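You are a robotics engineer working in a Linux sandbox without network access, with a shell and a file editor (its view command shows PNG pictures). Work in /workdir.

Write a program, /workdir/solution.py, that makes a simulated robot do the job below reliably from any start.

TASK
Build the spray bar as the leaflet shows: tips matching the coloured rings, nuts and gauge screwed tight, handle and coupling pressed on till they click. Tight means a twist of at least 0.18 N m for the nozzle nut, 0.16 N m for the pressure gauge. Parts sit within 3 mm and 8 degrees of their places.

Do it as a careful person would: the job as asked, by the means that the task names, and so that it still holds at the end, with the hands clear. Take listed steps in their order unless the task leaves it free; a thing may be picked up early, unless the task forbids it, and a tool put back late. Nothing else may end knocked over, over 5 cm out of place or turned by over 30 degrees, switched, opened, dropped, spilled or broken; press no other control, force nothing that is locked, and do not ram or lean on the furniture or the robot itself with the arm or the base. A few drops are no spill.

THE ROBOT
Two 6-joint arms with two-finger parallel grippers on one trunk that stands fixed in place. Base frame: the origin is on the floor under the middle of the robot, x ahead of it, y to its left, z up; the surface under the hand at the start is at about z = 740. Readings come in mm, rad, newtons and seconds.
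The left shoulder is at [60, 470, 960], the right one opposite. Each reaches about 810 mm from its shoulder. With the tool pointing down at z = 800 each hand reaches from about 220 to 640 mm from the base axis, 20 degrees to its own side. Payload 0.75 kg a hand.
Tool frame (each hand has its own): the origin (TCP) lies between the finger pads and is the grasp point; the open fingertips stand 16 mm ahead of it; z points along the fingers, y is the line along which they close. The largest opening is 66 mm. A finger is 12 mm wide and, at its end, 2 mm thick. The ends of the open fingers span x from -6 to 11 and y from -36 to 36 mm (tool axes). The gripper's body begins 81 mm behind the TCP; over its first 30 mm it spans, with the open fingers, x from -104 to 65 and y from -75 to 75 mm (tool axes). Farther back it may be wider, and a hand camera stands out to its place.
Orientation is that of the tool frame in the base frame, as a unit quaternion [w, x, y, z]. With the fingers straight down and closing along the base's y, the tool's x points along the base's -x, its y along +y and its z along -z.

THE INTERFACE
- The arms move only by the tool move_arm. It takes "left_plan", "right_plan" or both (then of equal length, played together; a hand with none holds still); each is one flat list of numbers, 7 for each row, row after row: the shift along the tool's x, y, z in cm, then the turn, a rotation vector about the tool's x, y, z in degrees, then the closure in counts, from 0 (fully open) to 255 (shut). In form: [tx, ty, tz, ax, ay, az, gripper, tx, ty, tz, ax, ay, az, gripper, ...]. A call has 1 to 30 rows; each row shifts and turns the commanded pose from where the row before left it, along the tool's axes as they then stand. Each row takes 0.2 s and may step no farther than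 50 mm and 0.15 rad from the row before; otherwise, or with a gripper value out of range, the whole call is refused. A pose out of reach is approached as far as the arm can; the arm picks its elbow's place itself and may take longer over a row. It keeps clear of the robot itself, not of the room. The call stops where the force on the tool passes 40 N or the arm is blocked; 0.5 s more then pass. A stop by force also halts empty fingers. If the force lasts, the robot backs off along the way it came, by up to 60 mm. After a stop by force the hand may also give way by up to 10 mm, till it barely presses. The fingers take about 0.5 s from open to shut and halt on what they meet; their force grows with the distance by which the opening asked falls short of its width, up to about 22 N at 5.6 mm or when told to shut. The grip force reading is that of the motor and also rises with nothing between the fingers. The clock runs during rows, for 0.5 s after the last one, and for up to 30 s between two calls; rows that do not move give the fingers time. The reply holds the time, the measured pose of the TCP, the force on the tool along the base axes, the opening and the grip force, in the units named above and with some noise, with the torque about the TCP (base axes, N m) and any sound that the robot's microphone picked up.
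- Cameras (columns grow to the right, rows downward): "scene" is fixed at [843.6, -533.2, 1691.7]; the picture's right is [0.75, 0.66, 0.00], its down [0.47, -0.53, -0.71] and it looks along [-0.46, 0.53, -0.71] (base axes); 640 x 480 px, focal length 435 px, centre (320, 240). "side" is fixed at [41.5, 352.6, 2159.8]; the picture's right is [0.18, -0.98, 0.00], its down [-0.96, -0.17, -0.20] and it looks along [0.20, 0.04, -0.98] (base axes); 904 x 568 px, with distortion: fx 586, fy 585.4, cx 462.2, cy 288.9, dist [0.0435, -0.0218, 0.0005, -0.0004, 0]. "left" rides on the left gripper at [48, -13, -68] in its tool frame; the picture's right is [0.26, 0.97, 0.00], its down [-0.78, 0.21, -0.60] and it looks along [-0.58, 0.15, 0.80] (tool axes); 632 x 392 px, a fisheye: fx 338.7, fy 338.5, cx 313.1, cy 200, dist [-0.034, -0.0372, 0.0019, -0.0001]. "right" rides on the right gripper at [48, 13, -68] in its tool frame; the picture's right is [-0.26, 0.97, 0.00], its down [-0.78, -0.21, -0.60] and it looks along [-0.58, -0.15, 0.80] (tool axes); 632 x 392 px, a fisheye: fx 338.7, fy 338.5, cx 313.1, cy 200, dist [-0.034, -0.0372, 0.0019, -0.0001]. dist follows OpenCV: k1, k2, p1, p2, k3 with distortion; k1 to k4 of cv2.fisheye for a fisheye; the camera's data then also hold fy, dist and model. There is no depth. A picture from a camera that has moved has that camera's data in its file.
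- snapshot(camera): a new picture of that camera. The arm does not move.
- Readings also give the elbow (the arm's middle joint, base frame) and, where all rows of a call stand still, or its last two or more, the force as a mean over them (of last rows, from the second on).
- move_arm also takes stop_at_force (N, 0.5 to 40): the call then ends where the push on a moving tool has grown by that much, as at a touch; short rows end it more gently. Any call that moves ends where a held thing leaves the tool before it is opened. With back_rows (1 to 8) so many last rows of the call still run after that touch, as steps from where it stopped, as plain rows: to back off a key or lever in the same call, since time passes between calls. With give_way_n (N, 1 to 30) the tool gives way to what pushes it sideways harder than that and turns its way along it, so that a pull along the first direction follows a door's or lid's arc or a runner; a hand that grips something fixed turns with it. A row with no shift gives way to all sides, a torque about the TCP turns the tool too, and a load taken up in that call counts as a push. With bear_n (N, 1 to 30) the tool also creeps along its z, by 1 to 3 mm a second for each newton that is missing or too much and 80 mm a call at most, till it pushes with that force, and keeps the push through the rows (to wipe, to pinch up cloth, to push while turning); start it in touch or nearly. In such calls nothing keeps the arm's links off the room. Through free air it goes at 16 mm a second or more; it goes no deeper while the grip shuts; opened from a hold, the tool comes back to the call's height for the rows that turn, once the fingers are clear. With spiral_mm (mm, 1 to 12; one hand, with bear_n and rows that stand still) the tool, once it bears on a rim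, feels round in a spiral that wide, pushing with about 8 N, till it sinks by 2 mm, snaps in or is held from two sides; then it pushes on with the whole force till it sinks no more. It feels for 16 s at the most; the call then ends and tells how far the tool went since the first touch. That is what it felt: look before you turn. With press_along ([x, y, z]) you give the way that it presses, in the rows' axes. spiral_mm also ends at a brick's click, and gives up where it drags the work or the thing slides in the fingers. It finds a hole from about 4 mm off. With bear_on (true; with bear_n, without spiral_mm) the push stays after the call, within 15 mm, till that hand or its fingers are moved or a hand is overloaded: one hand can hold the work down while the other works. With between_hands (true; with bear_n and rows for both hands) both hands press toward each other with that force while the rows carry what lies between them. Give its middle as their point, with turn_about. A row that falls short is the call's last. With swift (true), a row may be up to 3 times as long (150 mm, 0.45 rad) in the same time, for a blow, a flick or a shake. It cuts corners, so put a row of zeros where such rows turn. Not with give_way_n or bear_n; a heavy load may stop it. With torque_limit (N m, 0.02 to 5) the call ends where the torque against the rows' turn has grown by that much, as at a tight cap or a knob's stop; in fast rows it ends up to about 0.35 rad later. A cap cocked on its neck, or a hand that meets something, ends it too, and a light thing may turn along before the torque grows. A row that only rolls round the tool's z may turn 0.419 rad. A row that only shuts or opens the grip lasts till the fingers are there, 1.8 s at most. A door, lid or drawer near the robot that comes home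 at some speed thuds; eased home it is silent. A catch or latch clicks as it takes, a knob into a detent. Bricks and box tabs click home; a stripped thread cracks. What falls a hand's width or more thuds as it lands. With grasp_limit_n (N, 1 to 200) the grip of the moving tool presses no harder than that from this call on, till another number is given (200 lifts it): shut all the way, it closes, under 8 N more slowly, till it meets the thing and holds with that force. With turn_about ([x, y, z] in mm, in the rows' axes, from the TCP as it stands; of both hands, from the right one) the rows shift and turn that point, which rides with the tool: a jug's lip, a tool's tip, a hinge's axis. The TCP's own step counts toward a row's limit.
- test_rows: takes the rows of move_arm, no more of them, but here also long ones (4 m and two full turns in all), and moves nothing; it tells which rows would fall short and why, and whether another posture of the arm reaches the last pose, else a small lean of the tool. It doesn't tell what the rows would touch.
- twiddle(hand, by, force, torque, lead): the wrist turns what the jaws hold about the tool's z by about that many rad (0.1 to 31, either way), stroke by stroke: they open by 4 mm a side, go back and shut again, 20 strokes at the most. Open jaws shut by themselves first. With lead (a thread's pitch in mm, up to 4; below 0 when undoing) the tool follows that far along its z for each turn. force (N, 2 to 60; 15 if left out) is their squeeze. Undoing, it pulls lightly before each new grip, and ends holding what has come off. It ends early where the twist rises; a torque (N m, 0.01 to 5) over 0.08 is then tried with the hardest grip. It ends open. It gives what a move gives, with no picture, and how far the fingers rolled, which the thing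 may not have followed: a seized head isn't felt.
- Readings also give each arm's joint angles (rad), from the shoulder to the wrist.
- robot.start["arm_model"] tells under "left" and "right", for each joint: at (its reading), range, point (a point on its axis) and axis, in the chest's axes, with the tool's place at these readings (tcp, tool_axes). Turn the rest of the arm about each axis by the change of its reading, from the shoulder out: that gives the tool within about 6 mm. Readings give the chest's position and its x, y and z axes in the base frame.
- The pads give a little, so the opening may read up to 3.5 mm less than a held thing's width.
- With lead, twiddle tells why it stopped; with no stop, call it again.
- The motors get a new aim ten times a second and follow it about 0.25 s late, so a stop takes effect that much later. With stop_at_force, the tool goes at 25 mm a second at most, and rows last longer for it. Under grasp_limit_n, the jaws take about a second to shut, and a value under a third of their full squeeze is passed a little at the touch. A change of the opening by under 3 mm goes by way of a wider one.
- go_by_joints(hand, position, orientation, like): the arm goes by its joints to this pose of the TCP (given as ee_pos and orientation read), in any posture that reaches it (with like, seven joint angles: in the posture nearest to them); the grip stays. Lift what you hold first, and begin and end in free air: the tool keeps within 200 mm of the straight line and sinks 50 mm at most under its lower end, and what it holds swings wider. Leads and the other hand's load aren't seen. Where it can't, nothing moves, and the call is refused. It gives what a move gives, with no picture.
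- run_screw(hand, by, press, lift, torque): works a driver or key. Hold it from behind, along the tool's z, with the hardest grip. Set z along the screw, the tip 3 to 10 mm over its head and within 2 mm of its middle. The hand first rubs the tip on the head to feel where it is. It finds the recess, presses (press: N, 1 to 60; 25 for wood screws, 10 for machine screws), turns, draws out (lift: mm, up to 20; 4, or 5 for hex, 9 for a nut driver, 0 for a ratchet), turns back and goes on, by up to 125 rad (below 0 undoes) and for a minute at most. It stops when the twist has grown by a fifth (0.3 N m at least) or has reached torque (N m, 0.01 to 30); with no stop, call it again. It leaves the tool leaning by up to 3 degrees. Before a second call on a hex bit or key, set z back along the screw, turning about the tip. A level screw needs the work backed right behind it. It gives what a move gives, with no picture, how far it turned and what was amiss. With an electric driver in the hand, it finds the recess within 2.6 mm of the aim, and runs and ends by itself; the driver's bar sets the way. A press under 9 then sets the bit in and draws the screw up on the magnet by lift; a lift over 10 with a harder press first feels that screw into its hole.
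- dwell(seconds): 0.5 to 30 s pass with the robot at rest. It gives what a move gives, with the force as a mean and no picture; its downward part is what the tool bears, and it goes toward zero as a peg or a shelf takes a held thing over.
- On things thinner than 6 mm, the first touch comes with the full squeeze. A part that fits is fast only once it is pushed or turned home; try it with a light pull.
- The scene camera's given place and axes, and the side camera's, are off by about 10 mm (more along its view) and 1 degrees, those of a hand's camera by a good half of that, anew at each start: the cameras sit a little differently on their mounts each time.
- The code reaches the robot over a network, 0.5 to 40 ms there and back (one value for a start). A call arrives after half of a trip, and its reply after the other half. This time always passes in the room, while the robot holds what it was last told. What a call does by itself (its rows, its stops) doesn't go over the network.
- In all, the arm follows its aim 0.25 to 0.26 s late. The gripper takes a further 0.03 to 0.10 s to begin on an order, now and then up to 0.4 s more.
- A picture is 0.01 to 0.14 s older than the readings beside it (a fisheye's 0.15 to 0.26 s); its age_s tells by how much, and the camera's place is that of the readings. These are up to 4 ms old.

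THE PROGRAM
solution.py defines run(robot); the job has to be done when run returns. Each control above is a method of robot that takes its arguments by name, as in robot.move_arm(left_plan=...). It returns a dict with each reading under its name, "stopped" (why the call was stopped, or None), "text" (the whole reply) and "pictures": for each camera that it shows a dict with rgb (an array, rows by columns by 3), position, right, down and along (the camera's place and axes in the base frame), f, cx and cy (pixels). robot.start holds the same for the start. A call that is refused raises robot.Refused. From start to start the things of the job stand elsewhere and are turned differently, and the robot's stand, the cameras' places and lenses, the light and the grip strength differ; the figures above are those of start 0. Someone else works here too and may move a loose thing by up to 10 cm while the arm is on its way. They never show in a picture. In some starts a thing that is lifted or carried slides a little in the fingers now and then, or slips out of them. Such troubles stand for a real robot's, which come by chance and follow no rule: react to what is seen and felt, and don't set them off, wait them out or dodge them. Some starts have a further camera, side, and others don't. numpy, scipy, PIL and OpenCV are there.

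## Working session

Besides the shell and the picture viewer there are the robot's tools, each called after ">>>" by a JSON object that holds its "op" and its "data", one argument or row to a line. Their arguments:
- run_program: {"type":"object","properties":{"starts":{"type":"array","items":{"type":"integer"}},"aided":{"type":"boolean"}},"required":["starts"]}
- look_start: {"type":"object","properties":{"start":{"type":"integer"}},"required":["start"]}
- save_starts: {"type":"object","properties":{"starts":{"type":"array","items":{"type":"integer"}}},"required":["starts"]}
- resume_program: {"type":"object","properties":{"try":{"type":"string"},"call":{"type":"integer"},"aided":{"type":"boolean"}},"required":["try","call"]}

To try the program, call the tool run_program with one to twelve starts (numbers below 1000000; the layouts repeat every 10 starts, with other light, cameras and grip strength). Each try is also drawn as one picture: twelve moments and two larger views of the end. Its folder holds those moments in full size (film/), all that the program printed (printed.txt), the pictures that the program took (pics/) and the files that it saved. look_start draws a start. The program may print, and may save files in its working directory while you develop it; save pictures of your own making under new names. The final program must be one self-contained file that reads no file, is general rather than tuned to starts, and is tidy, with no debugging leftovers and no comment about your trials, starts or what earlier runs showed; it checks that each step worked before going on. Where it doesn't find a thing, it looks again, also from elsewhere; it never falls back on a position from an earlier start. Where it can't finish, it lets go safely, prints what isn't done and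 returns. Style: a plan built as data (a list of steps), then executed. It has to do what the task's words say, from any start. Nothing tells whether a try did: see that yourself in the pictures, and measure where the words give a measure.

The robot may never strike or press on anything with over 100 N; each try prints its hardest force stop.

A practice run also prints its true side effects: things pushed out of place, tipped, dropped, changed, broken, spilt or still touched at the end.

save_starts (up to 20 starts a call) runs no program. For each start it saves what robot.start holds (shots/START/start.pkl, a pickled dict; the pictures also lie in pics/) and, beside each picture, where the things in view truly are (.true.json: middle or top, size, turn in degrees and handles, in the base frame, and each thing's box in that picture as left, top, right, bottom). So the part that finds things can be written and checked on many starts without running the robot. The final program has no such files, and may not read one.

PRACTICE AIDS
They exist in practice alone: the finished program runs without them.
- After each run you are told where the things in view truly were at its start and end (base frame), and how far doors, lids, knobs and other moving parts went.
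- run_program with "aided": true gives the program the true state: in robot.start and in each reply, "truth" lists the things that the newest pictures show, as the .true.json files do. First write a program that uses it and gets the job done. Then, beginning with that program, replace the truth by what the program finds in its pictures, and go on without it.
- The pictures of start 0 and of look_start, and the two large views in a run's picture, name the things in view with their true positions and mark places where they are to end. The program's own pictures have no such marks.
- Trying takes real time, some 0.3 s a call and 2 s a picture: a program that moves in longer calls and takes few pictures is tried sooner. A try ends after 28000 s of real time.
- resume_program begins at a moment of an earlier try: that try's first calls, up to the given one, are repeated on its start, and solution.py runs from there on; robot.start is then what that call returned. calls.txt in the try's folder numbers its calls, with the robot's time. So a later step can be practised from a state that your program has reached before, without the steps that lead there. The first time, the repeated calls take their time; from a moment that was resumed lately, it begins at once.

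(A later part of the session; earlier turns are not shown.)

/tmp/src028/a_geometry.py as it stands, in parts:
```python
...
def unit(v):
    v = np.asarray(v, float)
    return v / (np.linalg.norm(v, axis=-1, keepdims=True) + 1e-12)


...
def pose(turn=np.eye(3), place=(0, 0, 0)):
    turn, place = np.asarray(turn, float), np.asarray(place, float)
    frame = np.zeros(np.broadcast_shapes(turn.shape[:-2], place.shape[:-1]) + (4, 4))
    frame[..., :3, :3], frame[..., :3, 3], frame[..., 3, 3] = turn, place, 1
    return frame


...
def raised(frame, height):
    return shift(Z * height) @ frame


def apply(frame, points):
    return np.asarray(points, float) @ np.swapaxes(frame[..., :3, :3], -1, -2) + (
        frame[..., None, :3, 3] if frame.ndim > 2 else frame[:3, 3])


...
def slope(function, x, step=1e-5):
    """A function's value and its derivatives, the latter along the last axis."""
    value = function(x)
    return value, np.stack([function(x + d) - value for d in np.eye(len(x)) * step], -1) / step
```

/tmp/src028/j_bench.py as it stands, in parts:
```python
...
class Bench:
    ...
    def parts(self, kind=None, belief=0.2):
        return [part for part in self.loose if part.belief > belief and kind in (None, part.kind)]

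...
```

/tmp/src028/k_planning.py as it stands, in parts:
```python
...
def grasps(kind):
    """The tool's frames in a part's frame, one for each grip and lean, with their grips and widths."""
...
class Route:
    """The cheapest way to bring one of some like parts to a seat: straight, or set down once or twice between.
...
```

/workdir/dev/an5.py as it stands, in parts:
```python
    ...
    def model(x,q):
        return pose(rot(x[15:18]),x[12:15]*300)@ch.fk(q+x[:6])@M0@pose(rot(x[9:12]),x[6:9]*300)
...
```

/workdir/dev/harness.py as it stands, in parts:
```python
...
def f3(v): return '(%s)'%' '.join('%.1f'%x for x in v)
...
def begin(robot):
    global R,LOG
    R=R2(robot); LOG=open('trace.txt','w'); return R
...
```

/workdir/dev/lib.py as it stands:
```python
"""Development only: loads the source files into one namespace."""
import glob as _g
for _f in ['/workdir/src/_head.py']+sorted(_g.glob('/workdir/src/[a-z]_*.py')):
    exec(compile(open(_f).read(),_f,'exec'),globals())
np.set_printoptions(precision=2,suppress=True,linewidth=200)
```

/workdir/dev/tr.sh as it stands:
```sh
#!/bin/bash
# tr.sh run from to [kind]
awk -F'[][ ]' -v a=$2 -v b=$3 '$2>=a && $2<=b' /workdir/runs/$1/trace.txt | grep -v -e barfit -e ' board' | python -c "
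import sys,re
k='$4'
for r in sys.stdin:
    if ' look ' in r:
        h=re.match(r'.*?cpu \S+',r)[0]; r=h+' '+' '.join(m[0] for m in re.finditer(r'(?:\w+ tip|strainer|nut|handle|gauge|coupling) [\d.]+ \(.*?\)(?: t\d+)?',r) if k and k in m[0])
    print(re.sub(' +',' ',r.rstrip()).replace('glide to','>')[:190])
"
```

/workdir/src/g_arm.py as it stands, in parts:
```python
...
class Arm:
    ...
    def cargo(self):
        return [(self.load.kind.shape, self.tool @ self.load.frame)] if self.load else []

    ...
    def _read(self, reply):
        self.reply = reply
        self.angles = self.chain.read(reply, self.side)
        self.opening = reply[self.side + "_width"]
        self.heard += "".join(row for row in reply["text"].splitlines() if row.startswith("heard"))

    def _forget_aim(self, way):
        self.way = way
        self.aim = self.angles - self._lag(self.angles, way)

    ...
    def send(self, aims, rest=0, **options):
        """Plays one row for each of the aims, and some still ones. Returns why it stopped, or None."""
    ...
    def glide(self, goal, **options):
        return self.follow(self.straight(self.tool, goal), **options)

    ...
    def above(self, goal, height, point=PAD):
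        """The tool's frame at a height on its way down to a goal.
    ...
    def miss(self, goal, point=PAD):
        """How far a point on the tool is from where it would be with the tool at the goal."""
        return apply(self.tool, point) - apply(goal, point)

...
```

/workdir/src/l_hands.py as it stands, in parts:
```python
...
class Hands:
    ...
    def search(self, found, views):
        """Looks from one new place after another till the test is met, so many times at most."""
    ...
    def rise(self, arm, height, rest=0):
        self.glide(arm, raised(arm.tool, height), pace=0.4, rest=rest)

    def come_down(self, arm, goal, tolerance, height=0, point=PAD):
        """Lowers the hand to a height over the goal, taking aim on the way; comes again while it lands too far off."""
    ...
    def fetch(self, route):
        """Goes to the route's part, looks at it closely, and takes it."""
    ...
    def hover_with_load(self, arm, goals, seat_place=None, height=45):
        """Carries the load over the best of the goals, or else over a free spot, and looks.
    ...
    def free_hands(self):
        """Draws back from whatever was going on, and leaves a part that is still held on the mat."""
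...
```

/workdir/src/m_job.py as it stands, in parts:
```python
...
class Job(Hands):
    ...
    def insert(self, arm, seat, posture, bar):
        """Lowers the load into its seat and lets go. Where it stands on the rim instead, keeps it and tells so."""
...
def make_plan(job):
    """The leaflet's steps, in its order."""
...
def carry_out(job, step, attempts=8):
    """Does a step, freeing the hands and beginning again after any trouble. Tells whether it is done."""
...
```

```bash
cd /workdir; bash dev/tr.sh 033_start61 158 166;  bash dev/tr.sh 033_start61 200 210; bash dev/tr.sh 033_start47 97 109; bash dev/tr.sh 033_start47 58 70; cat src/f_calibration.py src/e_vision.py
```

```text
[158 234s] > (-5.6 -141.6 133.3) miss (-0.7 -0.2 -4.1) Fz -2.3 w 30.2
[159 234s] load (3.8 -0.1 15.6) change (-0.0 -0.0 -0.0) (-0.1 -0.1 0.0) wide 0.49/50
[159 234s] look right bar (0.3 0.2 -0.3) -0.04 cpu 0.1
[160 236s] > (-0.8 -140.3 131.7) miss (1.3 -1.0 2.3) Fz -2.0 w 30.2
[161 236s] load (3.9 -0.1 15.5) change (0.1 0.1 -0.1) (0.0 0.2 -0.0) wide 0.51/50
[161 236s] look right bar (-0.5 0.3 -0.6) 0.30 cpu 0.1
[162 238s] > (0.8 -141.0 124.2) miss (-1.6 0.9 -2.9) Fz -1.0 w 30.2
[163 239s] > (1.3 -140.7 105.2) miss (0.3 0.6 3.3) Fz 0.0 w 30.2
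[164 241s] > (1.6 -140.5 94.2) miss (0.6 -1.0 -0.4) Fz -0.9 w 30.2
[165 242s] > (1.9 -140.4 83.6) miss (2.2 -0.1 6.4) Fz 8.0 w 30.2
[165 242s] INSERT False
[166 244s] > (4.1 -140.5 135.0) miss (0.4 0.2 -3.2) Fz -7.4 w 30.2
[200 285s] load (3.2 0.2 10.6) change (0.0 0.1 -0.2) (0.2 1.1 -0.1) wide 0.52/49
[200 285s] look right bar (0.2 0.1 -0.2) 0.08 cpu 0.1
[201 287s] > (3.1 0.6 122.5) miss (-1.8 0.3 -2.3) Fz -2.8 w 18.0
[202 287s] load (3.2 0.1 10.5) change (0.0 -0.1 -0.1) (0.9 1.3 -0.7) wide 0.45/48
[202 287s] look right bar (0.1 0.0 -0.1) -0.02 cpu 0.1
[203 288s] > (-0.0 0.1 118.9) miss (1.3 0.6 1.2) Fz 0.1 w 18.0
[204 288s] load (3.1 0.1 10.6) change (-0.1 0.0 0.1) (0.2 0.3 -0.2) wide 0.47/48
[204 288s] look right bar (0.3 0.0 -0.1) 0.06 cpu 0.1
[205 290s] > (-2.2 -0.8 134.5) miss (-0.0 -0.7 -1.5) Fz -0.3 w 18.0
[206 292s] > (-1.4 -0.1 115.5) miss (0.6 0.5 2.4) Fz -0.3 w 18.0
[207 293s] > (-0.8 0.4 104.5) miss (-0.2 0.2 -0.4) Fz -1.4 w 18.0
[208 295s] > (-0.3 0.8 94.0) miss (0.9 -0.1 4.7) Fz 3.6 w 18.0
[209 296s] > (-0.2 0.9 91.0) miss (1.4 0.5 7.4) Fz 10.6 w 18.0
[209 296s] INSERT False
[210 298s] > (1.2 1.4 143.4) miss (-0.4 -0.1 -2.2) Fz -1.7 w 18.0
[97 157s] load (3.0 0.4 11.7) change (0.1 0.1 -0.2) (0.2 0.6 0.0) wide 0.47/49
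[97 157s] look right bar (-0.0 0.1 -0.2) 0.08 cpu 0.1
[98 158s] > (2.0 -2.5 122.5) miss (-1.4 0.6 -0.6) Fz -1.1 w 17.9
[99 158s] load (3.0 0.4 11.6) change (0.0 -0.0 -0.2) (-0.0 -0.3 -0.0) wide 0.53/48
[99 158s] look right bar (0.0 -0.0 -0.3) 0.08 cpu 0.1
[100 160s] > (-1.2 -0.9 135.1) miss (-0.7 -1.3 -3.1) Fz -1.0 w 17.9
[101 161s] > (-0.3 -0.1 116.1) miss (3.1 -0.2 5.7) Fz 1.9 w 17.9
[102 163s] > (0.2 0.4 105.2) miss (4.2 2.5 16.4) Fz 16.1 w 17.9
[103 164s] > (-1.2 -0.9 135.1) miss (-0.1 -2.3 -5.8) Fz -0.8 w 17.9
[104 165s] > (-0.3 -0.1 116.1) miss (0.1 2.4 3.6) Fz -0.3 w 17.9
[105 167s] > (0.2 0.4 105.2) miss (0.4 0.0 0.4) Fz -0.4 w 17.9
[106 168s] > (0.7 0.9 94.7) miss (0.2 0.7 3.5) Fz 2.3 w 17.9
[107 170s] > (0.8 1.0 91.7) miss (0.5 1.0 6.6) Fz 5.4 w 17.9
[108 171s] > (0.8 1.0 88.7) miss (0.7 1.1 9.2) Fz 15.4 w 17.9
[108 171s] INSERT False
[109 172s] > (1.5 2.1 142.8) miss (0.0 -0.9 -1.9) Fz -5.8 w 17.9
[58 105s] go right (-186.7 208.8 101.1) lean 31 miss (6.8 -2.1 0.2) q [ 1.12 0.53 0.83 0.41 0.85 -0.92]
[59 105s] look right bar (0.6 -0.3 0.3) 0.17 cpu 0.6
[60 107s] > (-195.8 256.7 63.5) miss (-0.5 0.2 1.1) Fz 1.2 w 45.1
[61 109s] > (-195.8 256.7 43.5) miss (0.2 -1.8 -4.4) Fz -5.8 w 45.1
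[62 110s] > (-195.8 256.7 24.5) miss (0.5 2.4 4.2) Fz 3.4 w 45.1
[63 112s] > (-195.8 256.7 13.5) miss (-1.3 0.3 0.4) Fz 3.9 w 45.1
[64 115s] closed 0.0 22.2 (-196.7 256.7 12.5)
[66 117s] TROUBLE the fingers did not close on the nut as they should
[67 119s] > (-197.2 255.6 55.8) miss (-0.2 -0.5 -1.9) Fz -6.8 w 44.9
[67 119s] route nut (-195.3 253.8 12.7) right cost 4.2 goals 1 cpu 1.0
[68 125s] go right (-194.0 246.3 98.1) lean 30 miss (-0.1 -1.1 -0.9) q [1.17 0.37 0.55 0.35 0.95 2.36]
[69 125s] look right bar (0.6 -0.3 0.0) 0.17 cpu 0.7
[69 125s] TROUBLE the nut is not as it was seen before
[70 127s] > (-196.1 255.4 129.7) miss (-0.4 0.3 0.3) Fz -5.5 w 44.9
[70 127s] route strainer (-134.9 22.2 28.5) right cost 0.9 goals 1 cpu 1.0
# ---------------------------------------------------------------- where a hand truly is

class Calibration:
    """Learns from pictures of the board where the hand is in the board's frame at given angles."""

    SPREAD = np.r_[30, 30, 8, np.radians([0.8, 0.8, 4]),        # the arm's foot
                   np.radians([0.5, 2, 2, 2, 2, 2]),            # the joints' zeros
                   0.4, 0.4, 0.4, np.radians([0.3, 0.3, 0.3]),  # the camera's seat
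                   np.radians([0.4, 0.4, 0.2])]                 # sag under the arm's weight

    def __init__(self, chain, mount):
        self.chain, self.mount = chain, mount
        self.foot = shift(chain.shoulder - Z * MAT_HEIGHT)
        self.errors = np.zeros(len(self.SPREAD))
        self.covariance = np.diag(self.SPREAD ** 2)
        self.sightings = []
        self.tweak = np.eye(4)

    def _parts(self, errors):
        before = nudged(self.foot, errors[:6]) @ shift(-self.chain.shoulder)
        return before, nudged(self.mount, errors[12:18])

    def _offsets(self, angles, errors):
        offsets = errors[6:12] + 0 * angles
        offsets[..., [1, 2, 4]] += errors[18:] * self.chain.loads(angles)
        return offsets

    def _camera(self, angles, errors):
        before, after = self._parts(errors)
        return before @ self.chain.forward(angles + self._offsets(angles, errors)) @ after

    @property
    def shoulder(self):
        return self.foot[:3, 3] + self.errors[:3]

    @property
    def base(self):
        return self._parts(self.errors)[0]

    def camera(self, angles):
        return self.tweak @ self._camera(angles, self.errors)

    def tool(self, angles):
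        return self.camera(angles) @ inv(self.mount)

    def angles(self, tool):
        before, after = self._parts(self.errors)
        angles = self.chain.inverse(inv(self.tweak @ before) @ tool @ self.mount @ inv(after))
        return angles - self._offsets(angles - self._offsets(angles, self.errors), self.errors)

    def _wobble(self, angles):
        """The covariance, about the board's origin, of what the model leaves unexplained."""
        carry = np.eye(6)
        carry[:3, 3:] = np.cross(np.eye(3), self.tool(angles)[:3, 3])
        return carry @ inv(trust(0.25, 0.06)) @ carry.T

    def doubt(self, angles):
        """The covariance of the board's frame as a picture from these angles will show it."""
        back = inv(self._camera(angles, self.errors))
        rate = slope(lambda e: gap(self._camera(angles, e) @ back, np.eye(4)), self.errors)[1]
        return rate @ self.covariance @ rate.T + self._wobble(angles)

    def learn(self, view, board):
        """Takes in the board's frame as fitted in a view, and makes the model true near that view."""
        if not self.sightings:
            heading = np.arctan2(board.frame[1, 0], board.frame[0, 0])
            self.foot = inv(pose(spin(Z, heading), board.frame[:3, 3] * [1, 1, 0])) @ self.foot
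        axes = np.kron(np.eye(2), board.frame[:3, :3])
        own = axes.T @ board.knowledge @ axes + trust(60, 15)
        seen, wobble = inv(view.frame) @ board.frame, self._wobble(view.angles)
        self.sightings.append((view.angles, seen, np.linalg.cholesky(inv(inv(own) + wobble)).T))
        angles, seens, roots = map(np.array, zip(*self.sightings))

        def misses(errors):
            return np.einsum("nij,nj->ni", roots, gap(self._camera(angles, errors) @ seens, np.eye(4)))

        for _ in range(2 if len(angles) > 4 else 5):
            miss, rate = slope(misses, self.errors, 1e-6)
            weight = 1 / (1 + np.sum(miss ** 2, 1) / 40)
            weight /= weight.max()
            self.covariance = inv(np.einsum("n,nij,nik->jk", weight, rate, rate) + np.diag(self.SPREAD ** -2.0))
            self.errors = self.errors - self.covariance @ (
                np.einsum("n,nij,ni->j", weight, rate, miss) + self.errors / self.SPREAD ** 2)
        rest = gap(self._camera(view.angles, self.errors) @ seen, np.eye(4))
        self.tweak = inv(nudged(np.eye(4), np.linalg.solve(own + inv(wobble), own @ rest)))

    def place(self, view, landmarks, others=()):
        """Gives the view its camera's frame. Tells whether the landmarks were seen in it."""
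        self.tweak = np.eye(4)
        view.frame = self.camera(view.angles)
        fit, novice = Fit(np.eye(4)), len(self.sightings) < 3
        if self.sightings:
            prior = inv(2 * self.doubt(view.angles))
            fit = locate(view, landmarks, np.eye(4), prior, others, 2000, 1 if novice else 0.5)
        if novice and fit.score < 0.5:
            fit = find_board(view)
        seen = fit.score >= 0.42 and fit.count >= (150 if novice else 30)
        if seen:
            self.learn(view, fit)
            view.frame = self.camera(view.angles)
        return seen
# ---------------------------------------------------------------- pictures

class View:
    """A hand camera's picture, with the camera's frame and the pixels that the fingers leave free."""

    def __init__(self, picture, angles, opening):
        self.rgb = np.asarray(picture["rgb"])
        self.image = cv2.GaussianBlur(self.rgb.astype(np.float32), (0, 0), 0.5)
        self.soft = np.sqrt(cv2.GaussianBlur(self.image, (0, 0), 1.8) + 20)
        self.focal = np.array([picture["f"], picture["fy"]])
        self.centre = np.array([picture["cx"], picture["cy"]])
        self.bend = np.r_[np.array(picture["dist"])[::-1], 1]
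        self.angles, self.opening = angles, opening
        self.frame = np.eye(4)
        rows, columns = np.indices(self.rgb.shape[:2])
        self.lens = np.uint8(np.hypot(columns - self.centre[0], rows - self.centre[1]) < 324)
        self.lens[[0, -1]] = self.lens[:, [0, -1]] = 0
        self.free = self.lens

    @property
    def eye(self):
        return self.frame[:3, 3]

    def pixels(self, points, frame=None):
        frame = self.frame if frame is None else frame
        local = (points - frame[:3, 3]) @ frame[:3, :3]
        radius = np.hypot(local[..., 0], local[..., 1]) + 1e-9
        angle = np.minimum(np.arctan2(radius, local[..., 2]), 1.3)
        return local[..., :2] * (angle * np.polyval(self.bend, angle ** 2) / radius)[..., None] \
            * self.focal + self.centre

    def rays(self, pixels):
        flat = (np.asarray(pixels, float) - self.centre) / self.focal
        radius = norm(flat, axis=-1, keepdims=True) + 1e-9
        angle = np.linspace(0, 1.3, 200)
        angle = np.interp(radius, angle * np.polyval(self.bend, angle ** 2), angle)
        return np.concatenate([flat / radius * np.sin(angle), np.cos(angle)], -1) @ self.frame[:3, :3].T

    def at_height(self, pixels, z):
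        rays = self.rays(pixels)
        return self.eye + rays * (z - self.eye[2]) / np.minimum(rays[..., 2:], -0.02)

    def mask_fingers(self, mount):
        self.free = self.lens.copy()
        for side, hull in itertools.product((-1, 1), FINGER_HULLS):
            corners = (hull + Y * self.opening / 2) * [1, side, 1]
            points = corners[:, None] + np.linspace(0, 1, 12)[:, None, None, None] * (corners - corners[:, None])
            pixels = self.pixels(points.reshape(-1, 3), mount)
            cv2.fillConvexPoly(self.free, cv2.convexHull(np.int32(pixels.round())), 0)
        self.free = cv2.erode(self.free, np.ones((5, 5), np.uint8))

    def shows(self, points, others=(), skin=0.0):
        """Which points are in the picture and behind none of the others, each a shape with its frame."""
        clear = sample(self.free, self.pixels(points), cv2.INTER_NEAREST) > 0
        for shape, frame in others:
            back = inv(frame)
            clear[clear] = ~shape.covers(apply(back, self.eye), apply(back, points[clear]), skin)
        return clear

    def find_edges(self, pixels, normals, reach):
        """How far along each normal the nearest clear edge lies, and how clear it is (0 to 1)."""
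        steps = np.arange(-reach - 0.5, reach + 0.51, 0.25)
        across, along = pixels[:, None] + normals[:, None] * steps[:, None], normals[:, None] @ [[0, 1], [-1, 0]]
        strip = sample(self.image, np.array([across - 0.6 * along, across + 0.6 * along]), cv2.INTER_CUBIC).mean(0)
        rise = norm(strip[:, 4:] - strip[:, :-4], axis=2) / np.sqrt(20 + strip[:, 2:-2].mean(2).clip(0))
        before, here, after, steps = rise[:, :-2], rise[:, 1:-1], rise[:, 2:], steps[3:-3]
        peaks = (here >= after) & (here > before)
        best = np.arange(len(pixels)), (here * peaks * np.exp(-(steps / reach) ** 2 / 0.72)).argmax(1)
        lean = 0.5 * (before - after)[best] / ((before - 2 * here + after)[best] - 1e-9)
        return steps[best[1]] + 0.25 * np.clip(lean, -1, 1), np.clip(here[best] - 0.3, 0, 1) * peaks[best]


def sample(image, pixels, how=cv2.INTER_LINEAR, border=cv2.BORDER_CONSTANT):
    if not pixels.size:
        return np.zeros(pixels.shape[:-1] + image.shape[2:])
    grid = np.float32(pixels).reshape(-1, pixels.shape[-2], 2)
    return cv2.remap(image, grid, None, how, borderMode=border).reshape(pixels.shape[:-1] + image.shape[2:])


@dataclass
class Fit:
    frame: np.ndarray
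    score: float = 0.0      # the share of the outline that lies on edges
    seen: float = 0.0       # the share of the outline that is in view
    count: int = 0
    knowledge: np.ndarray = field(default_factory=lambda: np.zeros((6, 6)))


def trust(shift_mm, turn_deg, axes=np.eye(3)):
    """The inverse covariance of a frame that is known to so many mm and degrees along the axes."""
    both = np.kron(np.eye(2), axes)
    return both @ np.diag(np.r_[shift_mm * np.ones(3), np.radians(turn_deg) * np.ones(3)] ** -2.0) @ both.T


def fit_edges(sights, frame, prior, reaches, others=(), expected=None):
    """Moves a frame till, for each (view, shape), the shape's outline lies on the picture's edges."""
    expected = frame if expected is None else expected
    fit = Fit(frame)
    for reach in reaches:
        found, sectors, whole = [], [], 0
        for view, shape in sights:
            edges = shape.outline(apply(inv(frame), view.eye))
            whole += len(edges)
            points = apply(frame, edges[:, :3])
            clear = view.shows(points, others)
            if clear.sum() < 6:
                continue
            points, ways = points[clear], edges[clear, 3:] @ frame[:3, :3].T
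            pixels = view.pixels(points)
            rates = (view.pixels(points + 0.01 * np.eye(3)[:, None]) - pixels) * 100
            normals = unit(np.einsum("nk,kni->ni", ways, rates)) @ [[0, 1], [-1, 0]]
            sectors.append(np.int32(np.arctan2(normals[:, 0], normals[:, 1]) % np.pi * 1.27))
            pull = np.einsum("kni,ni->nk", rates, normals)
            found.append(np.column_stack([pull, np.cross(points - frame[:3, 3], pull),
                                          *view.find_edges(pixels, normals, reach)]))
        if not found:
            return Fit(frame)
        found = np.vstack(found)
        rate, offsets, clearness = found[:, :6], found[:, 6], found[:, 7]
        step, noise = np.zeros(6), max(0.5, 0.25 * reach)
        for _ in range(3):
            weight = clearness / (1 + ((offsets - rate @ step) / (0.3 * reach)) ** 2) / noise ** 2
            knowledge = rate.T * weight @ rate
            step = np.linalg.solve(knowledge + prior, rate.T * weight @ offsets + prior @ gap(expected, frame))
        frame = nudged(frame, step)
        sectors = np.concatenate(sectors)
        score = np.average(clearness * np.exp(-2 * (offsets - rate @ step) ** 2),
                           weights=1 / (np.bincount(sectors)[sectors] + 0.1 * len(found)))
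        fit = Fit(frame, score, len(found) / whole, len(found), knowledge)
    return fit


DRAWS = np.vstack([np.zeros(6), np.random.default_rng(0).normal(size=(4000, 6))])


def scan(view, shape, frame, prior, count, others=(), seeds=6):
    """Draws frames from the prior. Returns them with how well their outlines lie on edges, the best first."""
    edges = shape.outline(apply(inv(frame), view.eye))
    edges = edges[view.shows(apply(frame, edges[:, :3]), others)]
    if len(edges) < 6:
        return frame[None], np.zeros(1)
    edges = edges[::1 + len(edges) // 120]
    spread = np.linalg.cholesky(inv(prior)).T

    def rated(frames):
        pixels, onward = (view.pixels(apply(frames, edges[:, :3] + step * edges[:, 3:])) for step in (0, 0.1))
        normals = unit(onward - pixels) @ [[0, 2], [-2, 0]]
        rise = norm(sample(view.soft, pixels + normals) - sample(view.soft, pixels - normals), axis=2)
        scores = np.mean(np.tanh(rise / 1.5) * sample(view.free, pixels, cv2.INTER_NEAREST), 1)
        order = np.argsort(-scores)
        return frames[order], scores[order]

    frames = rated(nudged(frame, DRAWS[:count] @ spread))[0][:seeds]
    near = [rated(nudged(best, DRAWS[:20 + count // 10] @ spread * 0.25)) for best in frames]
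    near.sort(key=lambda pair: -pair[1][0])
    return np.array([pair[0][0] for pair in near]), np.array([pair[1][0] for pair in near])


def locate(view, shape, frame, prior, others=(), count=400, enough=0.6):
    """Fits a shape near the frame; where that fits badly, from the likeliest other starts too."""
    reaches = (6, 4, 3, 2, 1.5)
    best = fit_edges([(view, shape)], frame, prior, reaches, others)
    if best.score < enough and best.count:
        for start in scan(view, shape, frame, prior, count, others)[0][:4]:
            fit = fit_edges([(view, shape)], start, prior, reaches[1:], others, frame)
            best = max(best, fit, key=lambda fit: fit.score * min(fit.count, 0.8 * best.count))
    return best


def find_mount(views, given):
    """The camera's true frame on the hand, from where the dark fingers show in its pictures."""
    offsets = np.array(list(itertools.product(np.arange(-18, 18.1, 1.5), repeat=3)))
    sights, contrast = [], 0
    for view, side in itertools.product(views, (-1, 1)):
        view.frame, view.free = pose(given[:3, :3]), view.lens
        mirror = np.array([1, side, 1])
        origin = side * Y * view.opening / 2 - given[:3, 3]
        finger = Shape(FINGER_EDGES.edges * np.tile(mirror, 2)).at(*origin)
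        sights.append((view, finger))
        points = finger.edges[:, :3]
        pixels = view.pixels(points)
        normals = unit(view.pixels(points + 0.1 * finger.edges[:, 3:]) - pixels) @ [[0, 1], [-1, 0]]
        normals *= np.sign(np.sum(normals * (pixels - view.pixels(FINGER_MIDDLE * mirror + origin)), 1))[:, None]
        light = np.log(cv2.GaussianBlur(view.image.mean(2), (0, 0), 1.5) + 10)
        pixels = view.pixels(points + offsets[:, None])
        contrast += np.tanh(2 * (sample(light, pixels + 3 * normals) - sample(light, pixels - 3 * normals))).sum(1)
    fit = max((fit_edges(sights, shift(offsets[i]), trust(8, 0.8), (6, 4, 3, 2, 2, 1.5), expected=np.eye(4))
               for i in np.argsort(-contrast)[:4]), key=lambda fit: fit.score)
    return shift(given[:3, 3]) @ inv(fit.frame) @ pose(given[:3, :3]), fit.score


def plane(x_range, y_range, z, step):
    """A grid of points on a level plane."""
    return np.stack(np.meshgrid(np.arange(*x_range, step), np.arange(*y_range, step), [z], indexing="ij"), -1)[:, :, 0]


def white_rings(view):
    """Where white rings of a holder's size and height lie."""
    grid = plane(view.eye[0] + np.array([-200, 450]), view.eye[1] + np.array([-450, 450]), 10, 1.5)
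    light = np.log(sample(view.image.min(2), view.pixels(grid)) + 20)
    radius = 1.5 * np.hypot(*np.mgrid[-12:13, -12:13])
    hole, ring, around = (cv2.filter2D(light, -1, np.float32(band / band.sum())) for band in
                          (radius < 4.5, (radius > 6.5) & (radius < 10.5), (radius > 13) & (radius < 17)))
    strength = np.minimum(ring - hole, ring - around) * view.shows(grid)
    peaks = (strength > 0.1) & (strength == cv2.dilate(strength, np.ones((15, 15))))
    return grid[peaks][np.argsort(-strength[peaks])[:24]]


def find_board(view):
    """The board's frame as this view has it, from the rows of white holders."""
    rings = white_rings(view)
    flat = rings[:, 0] + 1j * rings[:, 1]
    holders = np.array([(x, y, top) for x, y, _, top, _ in HOLDERS])
    pattern = holders[:, 0] + 1j * holders[:, 1]
    guesses = {}
    for (a, b), (i, j) in itertools.product(itertools.permutations(flat, 2), itertools.combinations(pattern, 2)):
        factor = (b - a) / (j - i)
        if abs(j - i) < 110 and 0.8 < abs(factor) < 1.25 and abs(np.angle(factor)) < 0.8:
            misses = np.abs((a + factor * (pattern - i))[:, None] - flat)
            hits = np.flatnonzero(misses.min(1) < 4 + 0.06 * np.abs(pattern - (i + j) / 2))
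            guesses[tuple(hits), tuple(misses.argmin(1)[hits])] = pose(
                spin(Z, np.angle(factor)), ((a - factor * i).real, (a - factor * i).imag, 0))
    best, prior = Fit(np.eye(4)), trust((60, 60, 25), (3, 3, 10))
    for (hits, peaks), frame in sorted(guesses.items(), key=lambda item: -len(item[0][0]))[:6]:
        seen, step = view.pixels(rings[list(peaks)]), np.zeros(6)
        for _ in range(4):
            miss, rate = slope(
                lambda d: (view.pixels(apply(nudged(frame, d), holders[list(hits)])) - seen).ravel(), step)
            step = step - np.linalg.solve(rate.T @ rate + prior, rate.T @ miss + prior @ step)
        fit = locate(view, BOARD + BAR, nudged(frame, step), rate.T @ rate / 9 + prior, count=600, enough=1)
        best = max(best, fit, key=lambda fit: fit.score * min(fit.count, 200))
    return best
```

```bash
cd /workdir/dev; cat > x5.py <<'E'
from harness import *
import harness
LIGHT=np.array([1,0,0,1,1,0.])
def rub(arm,radius,point):
    rate=slope(lambda d: apply(arm.model.tool(arm.angles+d*LIGHT),point)[:2],np.zeros(6))[1]
    turn=np.linspace(0,2*np.pi,9)+radius
    circle=np.vstack([radius*np.column_stack([np.cos(turn),np.sin(turn)]),np.zeros(2)])
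    off=circle@np.linalg.pinv(rate).T
    return arm.send(arm.aim+off)
def trials(job,arm,route,seat,modes,offs):
    log=harness.log; bench=job.bench
    for (a,s),mode in itertools.product(offs,modes):
        f0=arm.load.frame; b0=bench.bar
        goal,frame,bar=job.hover_with_load(arm,route.goals,route.seat[:3,3],seat.clear-seat.rest+18)
        log('RES   tilt change %.1f bar moved %.1f'%(np.degrees(norm(gap(arm.load.frame,f0)[3:])),norm(gap(bench.bar,b0)[:2])))
        if not goal.seat: log('RES no seat'); return
        load=arm.load; d=unit(arm.cargo[0][1][:3,3]-arm.last_view.eye); u=unit(d*(1,1,0)); v=np.cross(Z,u)
        place=seat.frame(bar)[:3,3]+a*u+s*v-1.2*d*(1,1,0)
        tool=pose(frame[:3,:3],place)@inv(load.frame)
        foot,depth=apply(load.frame,-Z*seat.kind.foot),seat.mouth-2-seat.rest
        entry=raised(tool,depth); job.come_down(arm,entry,1.9,5.5,foot); m=arm.miss(entry,foot)
        job.glide(arm,arm.above(entry,-5 if mode!='B' else -2,foot),pace=.12,gain=0)
        hs=[arm.miss(entry,foot)[2]]; F=[arm.reply[arm.side+'_force'][2]]; txt=''
        if hs[0]>(-2.2 if mode!='B' else -.9):
            if mode in 'AB':
                for r in (2,3.5,5):
                    rub(arm,r,foot); hs.append(arm.miss(entry,foot)[2]); F.append(arm.reply[arm.side+'_force'][2])
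                    if hs[-1]<hs[0]-1.8: break
            else:
                down=-arm.tool[2,:3]
                arm._read(job.robot.move_arm(**{arm.side+'_plan':[0,0,0,0,0,0,arm.closure]*3},bear_n=5,spiral_mm=4,press_along=down.tolist()))
                arm._forget_aim(np.zeros(6)); hs.append(arm.miss(entry,foot)[2]); F.append(arm.reply[arm.side+'_force'][2]); txt=str(arm.reply['stopped'])+' '+' '.join(l for l in arm.reply['text'].splitlines() if 'piral' in l or 'felt' in l)[:150]
        e=arm.miss(entry,foot)
        log('RES',mode,'el %.0f'%np.degrees(np.arcsin(-d[2])),'aim',(a,s),'land',f3([a+m@u,s+m@v]),'z',f3(hs),'F',f3(F),'end',f3([a+e@u,s+e@v]),txt)
        job.rise(arm,seat.clear-seat.mouth+20)
def run(robot):
    R=begin(robot); job=Job(R); plan=make_plan(job); carry_out(job,plan[0]); bench=job.bench
    seats=plan[1].arguments[0]; job.empty_seats=list(seats); job.search(lambda: len(bench.parts(NUT,.33))>=3,8)
    seat=seats[13]; offs=[(0,0),(2.2,0),(-2.2,0),(0,2.2),(0,-2.2)]
    for modes in ('A','B','S'):
      for _ in range(2):
        try:
            route=Route(job.arms,bench,[p for p in bench.parts(NUT) if p.place[1]>60 and p.place[0]<100],seat.frame(bench.bar)); arm=route.arm=job.arms[1]
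            eye=(route.grasps@arm.model.mount)[:,:3,3]; el=np.degrees(np.arcsin(unit(eye)[:,2]))
            lo,hi=(22,36) if LOW(robot) else (55,66)
            route.first_leg[arm]=np.where((el>lo)&(el<hi)&(eye[:,0]*route.grasps[:,0,0]>0),0,np.inf); route.cost=20
            job.fetch(route); trials(job,arm,route,seat,modes,offs); job.free_hands(); break
        except Trouble as t: job.free_hands()
def LOW(robot): return int(robot.start['left_ee_pos'][2]*10)%1==0
E
cat > ../solution.py <<'E'
import sys; sys.path.insert(0,'/workdir/dev')
from x5 import run
E
python -c "import x5"; cat ../src/j_bench.py ../src/h_finding.py
```

```text
# ---------------------------------------------------------------- what is known of the bench

@dataclass(eq=False)
class Part:
    kind: Kind
    frame: np.ndarray
    belief: float = 0.0     # the running mean of its scores in the views that should show it
    merit: float = 0.0      # how good the sighting was that its frame comes from
    fresh: bool = False     # whether the latest view showed it

    @property
    def place(self):
        return self.frame[:3, 3]

    @property
    def body(self):
        return self.kind.shape, self.frame


def nearness(eye, points):
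    """How surely a camera makes out a part at this distance."""
    return np.interp(norm(points - eye, axis=-1), (170, 300, 480, 560), (0.85, 0.55, 0.35, 0))


def levelled(frame):
    """The frame's shift along the mat and its turn about the vertical."""
    return pose(spin(Z, np.arctan2(frame[1, 0], frame[0, 0])), frame[:3, 3] * (1, 1, 0))


class Bench:
    """The bar, the easel and the loose parts in the board's frame, kept up to date from the pictures."""

    CELLS = plane((-230, 320), (-500, 600), 10, 30).reshape(-1, 3)

    def __init__(self):
        self.bar, self.easel, self.base = np.eye(4), None, None
        self.built = BAR                    # the bar with what has been put on it
        self.loose = []
        self.wanted = list(KINDS)
        self.unseen = np.ones(len(self.CELLS))
        self.ring_votes = np.zeros((len(NOZZLES), len(TIPS)))

    def fixtures(self):
        level = np.eye(4)
        return [(BOARD, level), (LABEL, level), (SHIRTS, level), (STAND, self.base), (EASEL, self.easel),
                (self.built, self.bar)]

    def parts(self, kind=None, belief=0.2):
        return [part for part in self.loose if part.belief > belief and kind in (None, part.kind)]

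    def bodies(self, without=None):
        """All that stands on the bench, save for what is at the given place."""
        return self.fixtures() + [part.body for part in self.parts(belief=0.15)
                                  if without is None or flat_distance(part.place, without) > 14]

    def follow_bar(self, view, held):
        """The bar's frame as a view shows it; keeps up with the bar if it has slid."""
        others = self.fixtures()[:-1] + held
        fit = locate(view, self.built, self.bar, trust((3, 3, 0.5), (0.15, 0.15, 0.6)), others, 0, 0)
        if fit.score < 0.4 and fit.seen > 0.15:
            moved = locate(view, self.built, self.bar, trust((30, 30, 0.5), (0.15, 0.15, 5)), others, 4000, 1)
            if moved.score > 0.5 and moved.count > 80:
                fit = moved
        if fit.score < 0.35 or fit.count < 40:
            return self.bar
        self.bar = levelled(fit.frame)
        return fit.frame

    def read_rings(self, view, held):
        for votes, y in zip(self.ring_votes, NOZZLES):
            points = apply(self.bar, rim(14.3, RING_TOP + 0.3).at(0, y).edges[:, :3])
            points = points[view.shows(points, self.bodies() + held, 0.0)]
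            if len(points) > 5:
                colours = sample(view.image, view.pixels(points[None]))
                votes += [np.sum(np.tanh(toned(colours, tip.tone)) * nearness(view.eye, points)) for tip in TIPS]

    def ring_tips(self):
        """The kind of tip that each ring asks for; None where its colour isn't clear yet."""
        return [TIPS[votes.argmax()] if votes.max() > 2 + 2 * np.median(votes) else None for votes in self.ring_votes]

    def _clarity(self, view, part, held):
        points = apply(part.frame, part.kind.shape.outline(apply(inv(part.frame), view.eye))[:, :3])
        if not view.shows(points).any():
            return 0.0
        return np.mean(view.shows(points, self.bodies(part.place) + held, 1.5)) ** 3 * nearness(view.eye, part.place)

    def take_stock(self, view, held):
        """Brings the list of loose parts in line with what a view shows."""
        weights = {part: self._clarity(view, part, held) for part in self.loose}
        known = [(part.kind, part.frame) for part in self.parts() if weights[part] > 0.15]
        scores, new = {}, []
        for kind, fit in find_parts(view, self.wanted, self.fixtures() + held, known):
            twins = [part for part in self.loose if part.kind is kind and part not in scores]
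            part = min(twins, key=lambda part: flat_distance(part.place, fit.frame[:3, 3]), default=None)
            if part is None or flat_distance(part.place, fit.frame[:3, 3]) > 18:
                part = Part(kind, fit.frame)
                self.loose.append(part)
                new.append(part)
            scores[part] = fit.score
            weights[part] = max(self._clarity(view, Part(kind, fit.frame), held), 0.2)
            if weights[part] * fit.score > 0.7 * part.merit:
                part.frame, part.merit = fit.frame, weights[part] * fit.score
        for part, weight in weights.items():
            part.belief += weight * (scores.get(part, 0.0) - part.belief)
            part.fresh = part in scores
        self.loose = self.parts(belief=0.08)
        shown = 0.7 * view.shows(self.CELLS, self.bodies() + held) + 0.3 * view.shows(self.CELLS)
        self.unseen *= 1 - shown * nearness(view.eye, self.CELLS)
        for part in new:
            self.unseen += 4 * (part.belief < 0.3) * self._around(part.place, 22)

    def _around(self, place, reach):
        return np.exp(-(flat_distance(self.CELLS, place) / reach) ** 2 / 2)

    def suspect(self, place, reach):
        """Makes the surroundings of a place the first to be searched."""
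        self.unseen = 0.15 + self.unseen / 2 + 2 * self._around(place, reach)
# ---------------------------------------------------------------- finding the loose parts and the easel

BENCH_X, BENCH_Y = (-264, 330), (-540, 620)


def toned(colours, tone):
    """How strongly colours have a tone: above 0 they may have it, and 1 more stands for a clear difference."""
    hue, saturation, value = np.moveaxis(cv2.cvtColor(colours, cv2.COLOR_RGB2HSV), -1, 0)
    vividness = saturation * value / (value + 30)
    if tone == "white":
        return 3.0 * np.log((value * (1 - saturation) + 30) / 80)
    if tone == "dark":
        return -2.5 * np.log((value + 30) / 200) - 8 * np.maximum(vividness - 0.15, 0)
    return 4.0 * vividness * np.exp(-(wrap(hue - tone, 360) / (12 if tone < 90 else 25)) ** 2 / 2)


def patches(view, kinds, others):
    """Where the bench shows a patch of a kind's tone and size: (kind, pixel), the strongest first."""
    grid = plane(BENCH_X, BENCH_Y, 12, 2.0)
    pixels = view.pixels(grid)
    colours = sample(view.image, pixels)
    free = np.float32(sample(view.free, pixels, cv2.INTER_NEAREST) * (norm(grid - view.eye, axis=2) < 560))
    circle = np.exp(2j * np.pi * np.arange(16) / 16)
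    found = []
    for kind in kinds:
        share, tone = (cv2.GaussianBlur(layer, (0, 0), kind.size / 4)
                       for layer in (free, free * toned(colours, kind.tone)))
        tone = np.where(share > 0.3, tone / (share + 1e-6), np.float32(-99))
        cells = np.argwhere((tone == cv2.dilate(tone, np.ones((int(kind.size) | 1,) * 2))) & (share > 0.7)
                            & (grid[..., 0] > BENCH_X[0] + 10))
        around = (cells @ [1j, 1])[:, None] + circle * (0.9 * kind.size + 2)
        around = sample(tone, np.stack([around.real, around.imag], -1), cv2.INTER_NEAREST, cv2.BORDER_REPLICATE)
        around = np.sort(np.where(around > -99, around, 99), 1)
        strength = tone[tuple(cells.T)] - around[np.arange(len(cells)), np.sum(around < 99, 1) * 2 // 3]
        cells, strength = tuple(cells[strength > 0.5].T), strength[strength > 0.5]
        clear = view.shows(view.at_height(pixels[cells], -5), others, -3.0)
        found += [(value, kind, pixel) for value, pixel in zip(strength[clear], pixels[cells][clear])]
    return [patch[1:] for patch in sorted(found, key=lambda patch: -patch[0])]


def grounds(place, radius):
    """The levels that the bench has within a radius of the place."""
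    return set(floor(place + radius * np.array([X + Y, X - Y, -X - Y, Y - X])))


def rest_priors(kind, frame, spread):
    """How well the frame of a part is known if it rests flat and, at the mat's edge, if it leans on that."""
    standing = abs(frame[2, 2]) > 0.99
    tilt, turn = 0.5 if standing else 3, 1 if standing and kind.round else 10
    priors = [trust((spread, spread, 0.7), (tilt, tilt, turn))]
    if len(grounds(frame[:3, 3], 18)) > 1 and (kind.base > 8 or not standing):
        priors.append(trust((spread, spread, 4), (12, 12, turn)))
    return priors


def grounded(view, shape, frame):
    """The frame moved along the line of sight till the shape touches the bench."""
    points, way = apply(frame, shape.edges[:, :3]), frame[:3, 3] - view.eye
    levels = np.minimum(floor(points + 2 * (X + Y)), floor(points - 2 * (X + Y)))
    return shift(way * np.max(levels - points[:, 2]) / way[2]) @ frame


def filled(view, shape, frame):
    """The share of the shape's silhouette that differs in colour from what lies around it."""
    eye = apply(inv(frame), view.eye)
    outline = view.pixels(apply(frame, shape.outline(eye)[:, :3]))
    border = 0.2 * np.ptp(outline, axis=0).max()
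    pixels = np.stack(np.meshgrid(*np.linspace(outline.min(0) - border, outline.max(0) + border, 26).T), -1)
    inside = shape.covers(eye, apply(inv(frame), view.eye + 900 * view.rays(pixels.reshape(-1, 2))), 0.0)
    inside = np.uint8(inside.reshape(26, 26))
    near, far = (cv2.dilate(inside, np.ones((size, size))) for size in (3, 7))
    free = sample(view.free, pixels, cv2.INTER_NEAREST) > 0
    colours = np.sqrt(sample(view.image, pixels) + 20)
    within, around = colours[free & (inside > 0)], colours[free & (far > near)]
    if min(len(within), len(around)) < 10:
        return 0.0
    return np.mean(np.tanh(np.quantile(norm(within[:, None] - around, axis=2), 0.15, axis=1) / 1.5) ** 2)


def rate_part(view, kind, start, expected, priors, others, doubt=0.4):
    """Fits a part; the score also counts how likely its posture is and, by the doubt, how well it is filled."""
    fits = [fit_edges([(view, kind.shape)], start, prior, (4, 3, 2, 1.5), others, expected) for prior in priors]
    for leaning in fits[1:]:
        leaning.score *= 0.9
        leaning.frame = grounded(view, kind.shape, leaning.frame)
    fit = max(fits, key=lambda fit: fit.score)
    if fit.count:
        fit.score *= (filled(view, kind.shape, fit.frame) ** doubt * min(1, 1.2 * fit.seen)
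                      * np.interp(fit.frame[2, 2], (-1, 0.5, 1), (0.75, 0.88, 1)))
    return fit


def recognise(view, kind, pixel, others):
    """The fit of a part of this kind that shows at the pixel, standing or else lying."""
    best = Fit(np.eye(4))
    for tilts, tries in (((0,), 4), (kind.rests, 6)):
        starts = []
        for tilt, ground in itertools.product(tilts, (0, TABLE)):
            count = 16 if tilt % 180 else 1 if kind.round else 8
            height = kind.resting(tilt)[2, 3]
            place = view.at_height(pixel, ground + height) - Z * height
            if ground in grounds(place, 0.5 * kind.size):
                for frame in kind.resting(tilt, np.arange(count) * np.pi / 8, place):
                    priors = rest_priors(kind, frame, 0.45 * kind.size)
                    draws, seeds = (300, 3) if count == 1 else (60, 1)
                    frames, scores = scan(view, kind.shape, frame, priors[-1], draws, seeds=seeds)
                    starts += [(score, start, frame, priors) for score, start in zip(scores, frames)]
        for start in sorted(starts, key=lambda start: -start[0])[:tries]:
            best = max(best, rate_part(view, kind, *start[1:], others), key=lambda fit: fit.score)
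        if best.score > 0.66:
            break
    return best


def find_perched(view, kind, bar, y, tops, others):
    """The fit of a part that has come to rest askew on its seat, at one of the heights, or on the bar beside it."""
    headings, prior = np.arange(12) * np.pi / 6, trust((5, 5, 3), 10)
    frames = [kind.resting(tilt, headings, (0, y, top - 3)) for tilt in (10, 40, 70, 100, 135, 170) for top in tops]
    frames += [kind.resting(tilt, headings, (0, y + side, BAR_TOP)) for tilt in (0, *kind.rests) for side in (-35, 35)]
    starts = []
    for frame in bar @ np.concatenate(frames):
        (start,), (score,) = scan(view, kind.shape, frame, prior, 150, seeds=1)
        core = view.pixels(apply(start, kind.size / 3 * DRAWS[None, :30, :3]))
        starts.append((score * np.mean(toned(sample(view.image, core), kind.tone) > 0.4), start, frame))
    fits = [rate_part(view, kind, start, frame, [prior], others)
            for score, start, frame in sorted(starts, key=lambda start: -start[0])[:12] if score > 0.2]
    return max(fits, key=lambda fit: fit.score, default=Fit(bar))


def find_parts(view, kinds, others, known=()):
    """The parts that a view shows on the bench, as pairs of kind and fit; known pairs of kind and frame come first."""
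    places = [(kind, view.pixels(frame[:3, 3]), norm(frame[:3, 3] - view.eye) < 200) for kind, frame in known]
    found = [(kind, rate_part(view, kind, frame, frame, rest_priors(kind, frame, 4), others, 0.1 if near else 0.4))
             for (kind, frame), (_, _, near) in zip(known, places)]

    def hidden(pixel, parts):
        return not view.shows(view.at_height([pixel], -5), [(kind.shape, fit.frame) for kind, fit in parts], -1.5)[0]

    for kind, pixel, near in places + [(*patch, False) for patch in patches(view, kinds, others)[:30]]:
        if near or not hidden(pixel, [pair for pair in found if pair[1].score > 0.6]):
            found.append((kind, recognise(view, kind, pixel, others)))
    parts = []
    for kind, fit in sorted(found, key=lambda pair: -pair[1].score * pair[0].size ** 0.3):
        if fit.score > 0.3 and not hidden(view.pixels(fit.frame[:3, 3]), parts):
            parts.append((kind, fit))
    return parts


def find_easel(views):
    """The frame of the leaflet's easel, from where the bright sheet borders on the table."""
    edges = EASEL.edges[::2]
    inward = 5 * np.cross(SHEET[:3, 0], edges[:, 3:])
    places = plane((125, 290), (-180, 180), 0, 5.0).reshape(-1, 3)
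    frames = pose(spin(Z, np.radians(np.arange(-20, 21, 2.0)))[:, None], places).reshape(-1, 4, 4)
    scores = np.zeros(len(frames))
    for view, part in itertools.product(views, np.array_split(np.arange(len(frames)), 8)):
        paper = np.log(view.image.min(2) + 20) - 2 * np.ptp(view.image, axis=2) / (view.image.max(2) + 20)
        inside, outside = (view.pixels(apply(frames[part], edges[:, :3] + side * inward)) for side in (1, -1))
        free = sample(view.free, inside, cv2.INTER_NEAREST) * sample(view.free, outside, cv2.INTER_NEAREST)
        scores[part] += np.sum(free * np.clip(sample(paper, inside) - sample(paper, outside), -1, 1), 1)
    return fit_edges([(view, EASEL) for view in views], frames[scores.argmax()], trust((5, 5, 0.3), (0.3, 0.3, 2)),
                     (6, 4, 3, 2))
```

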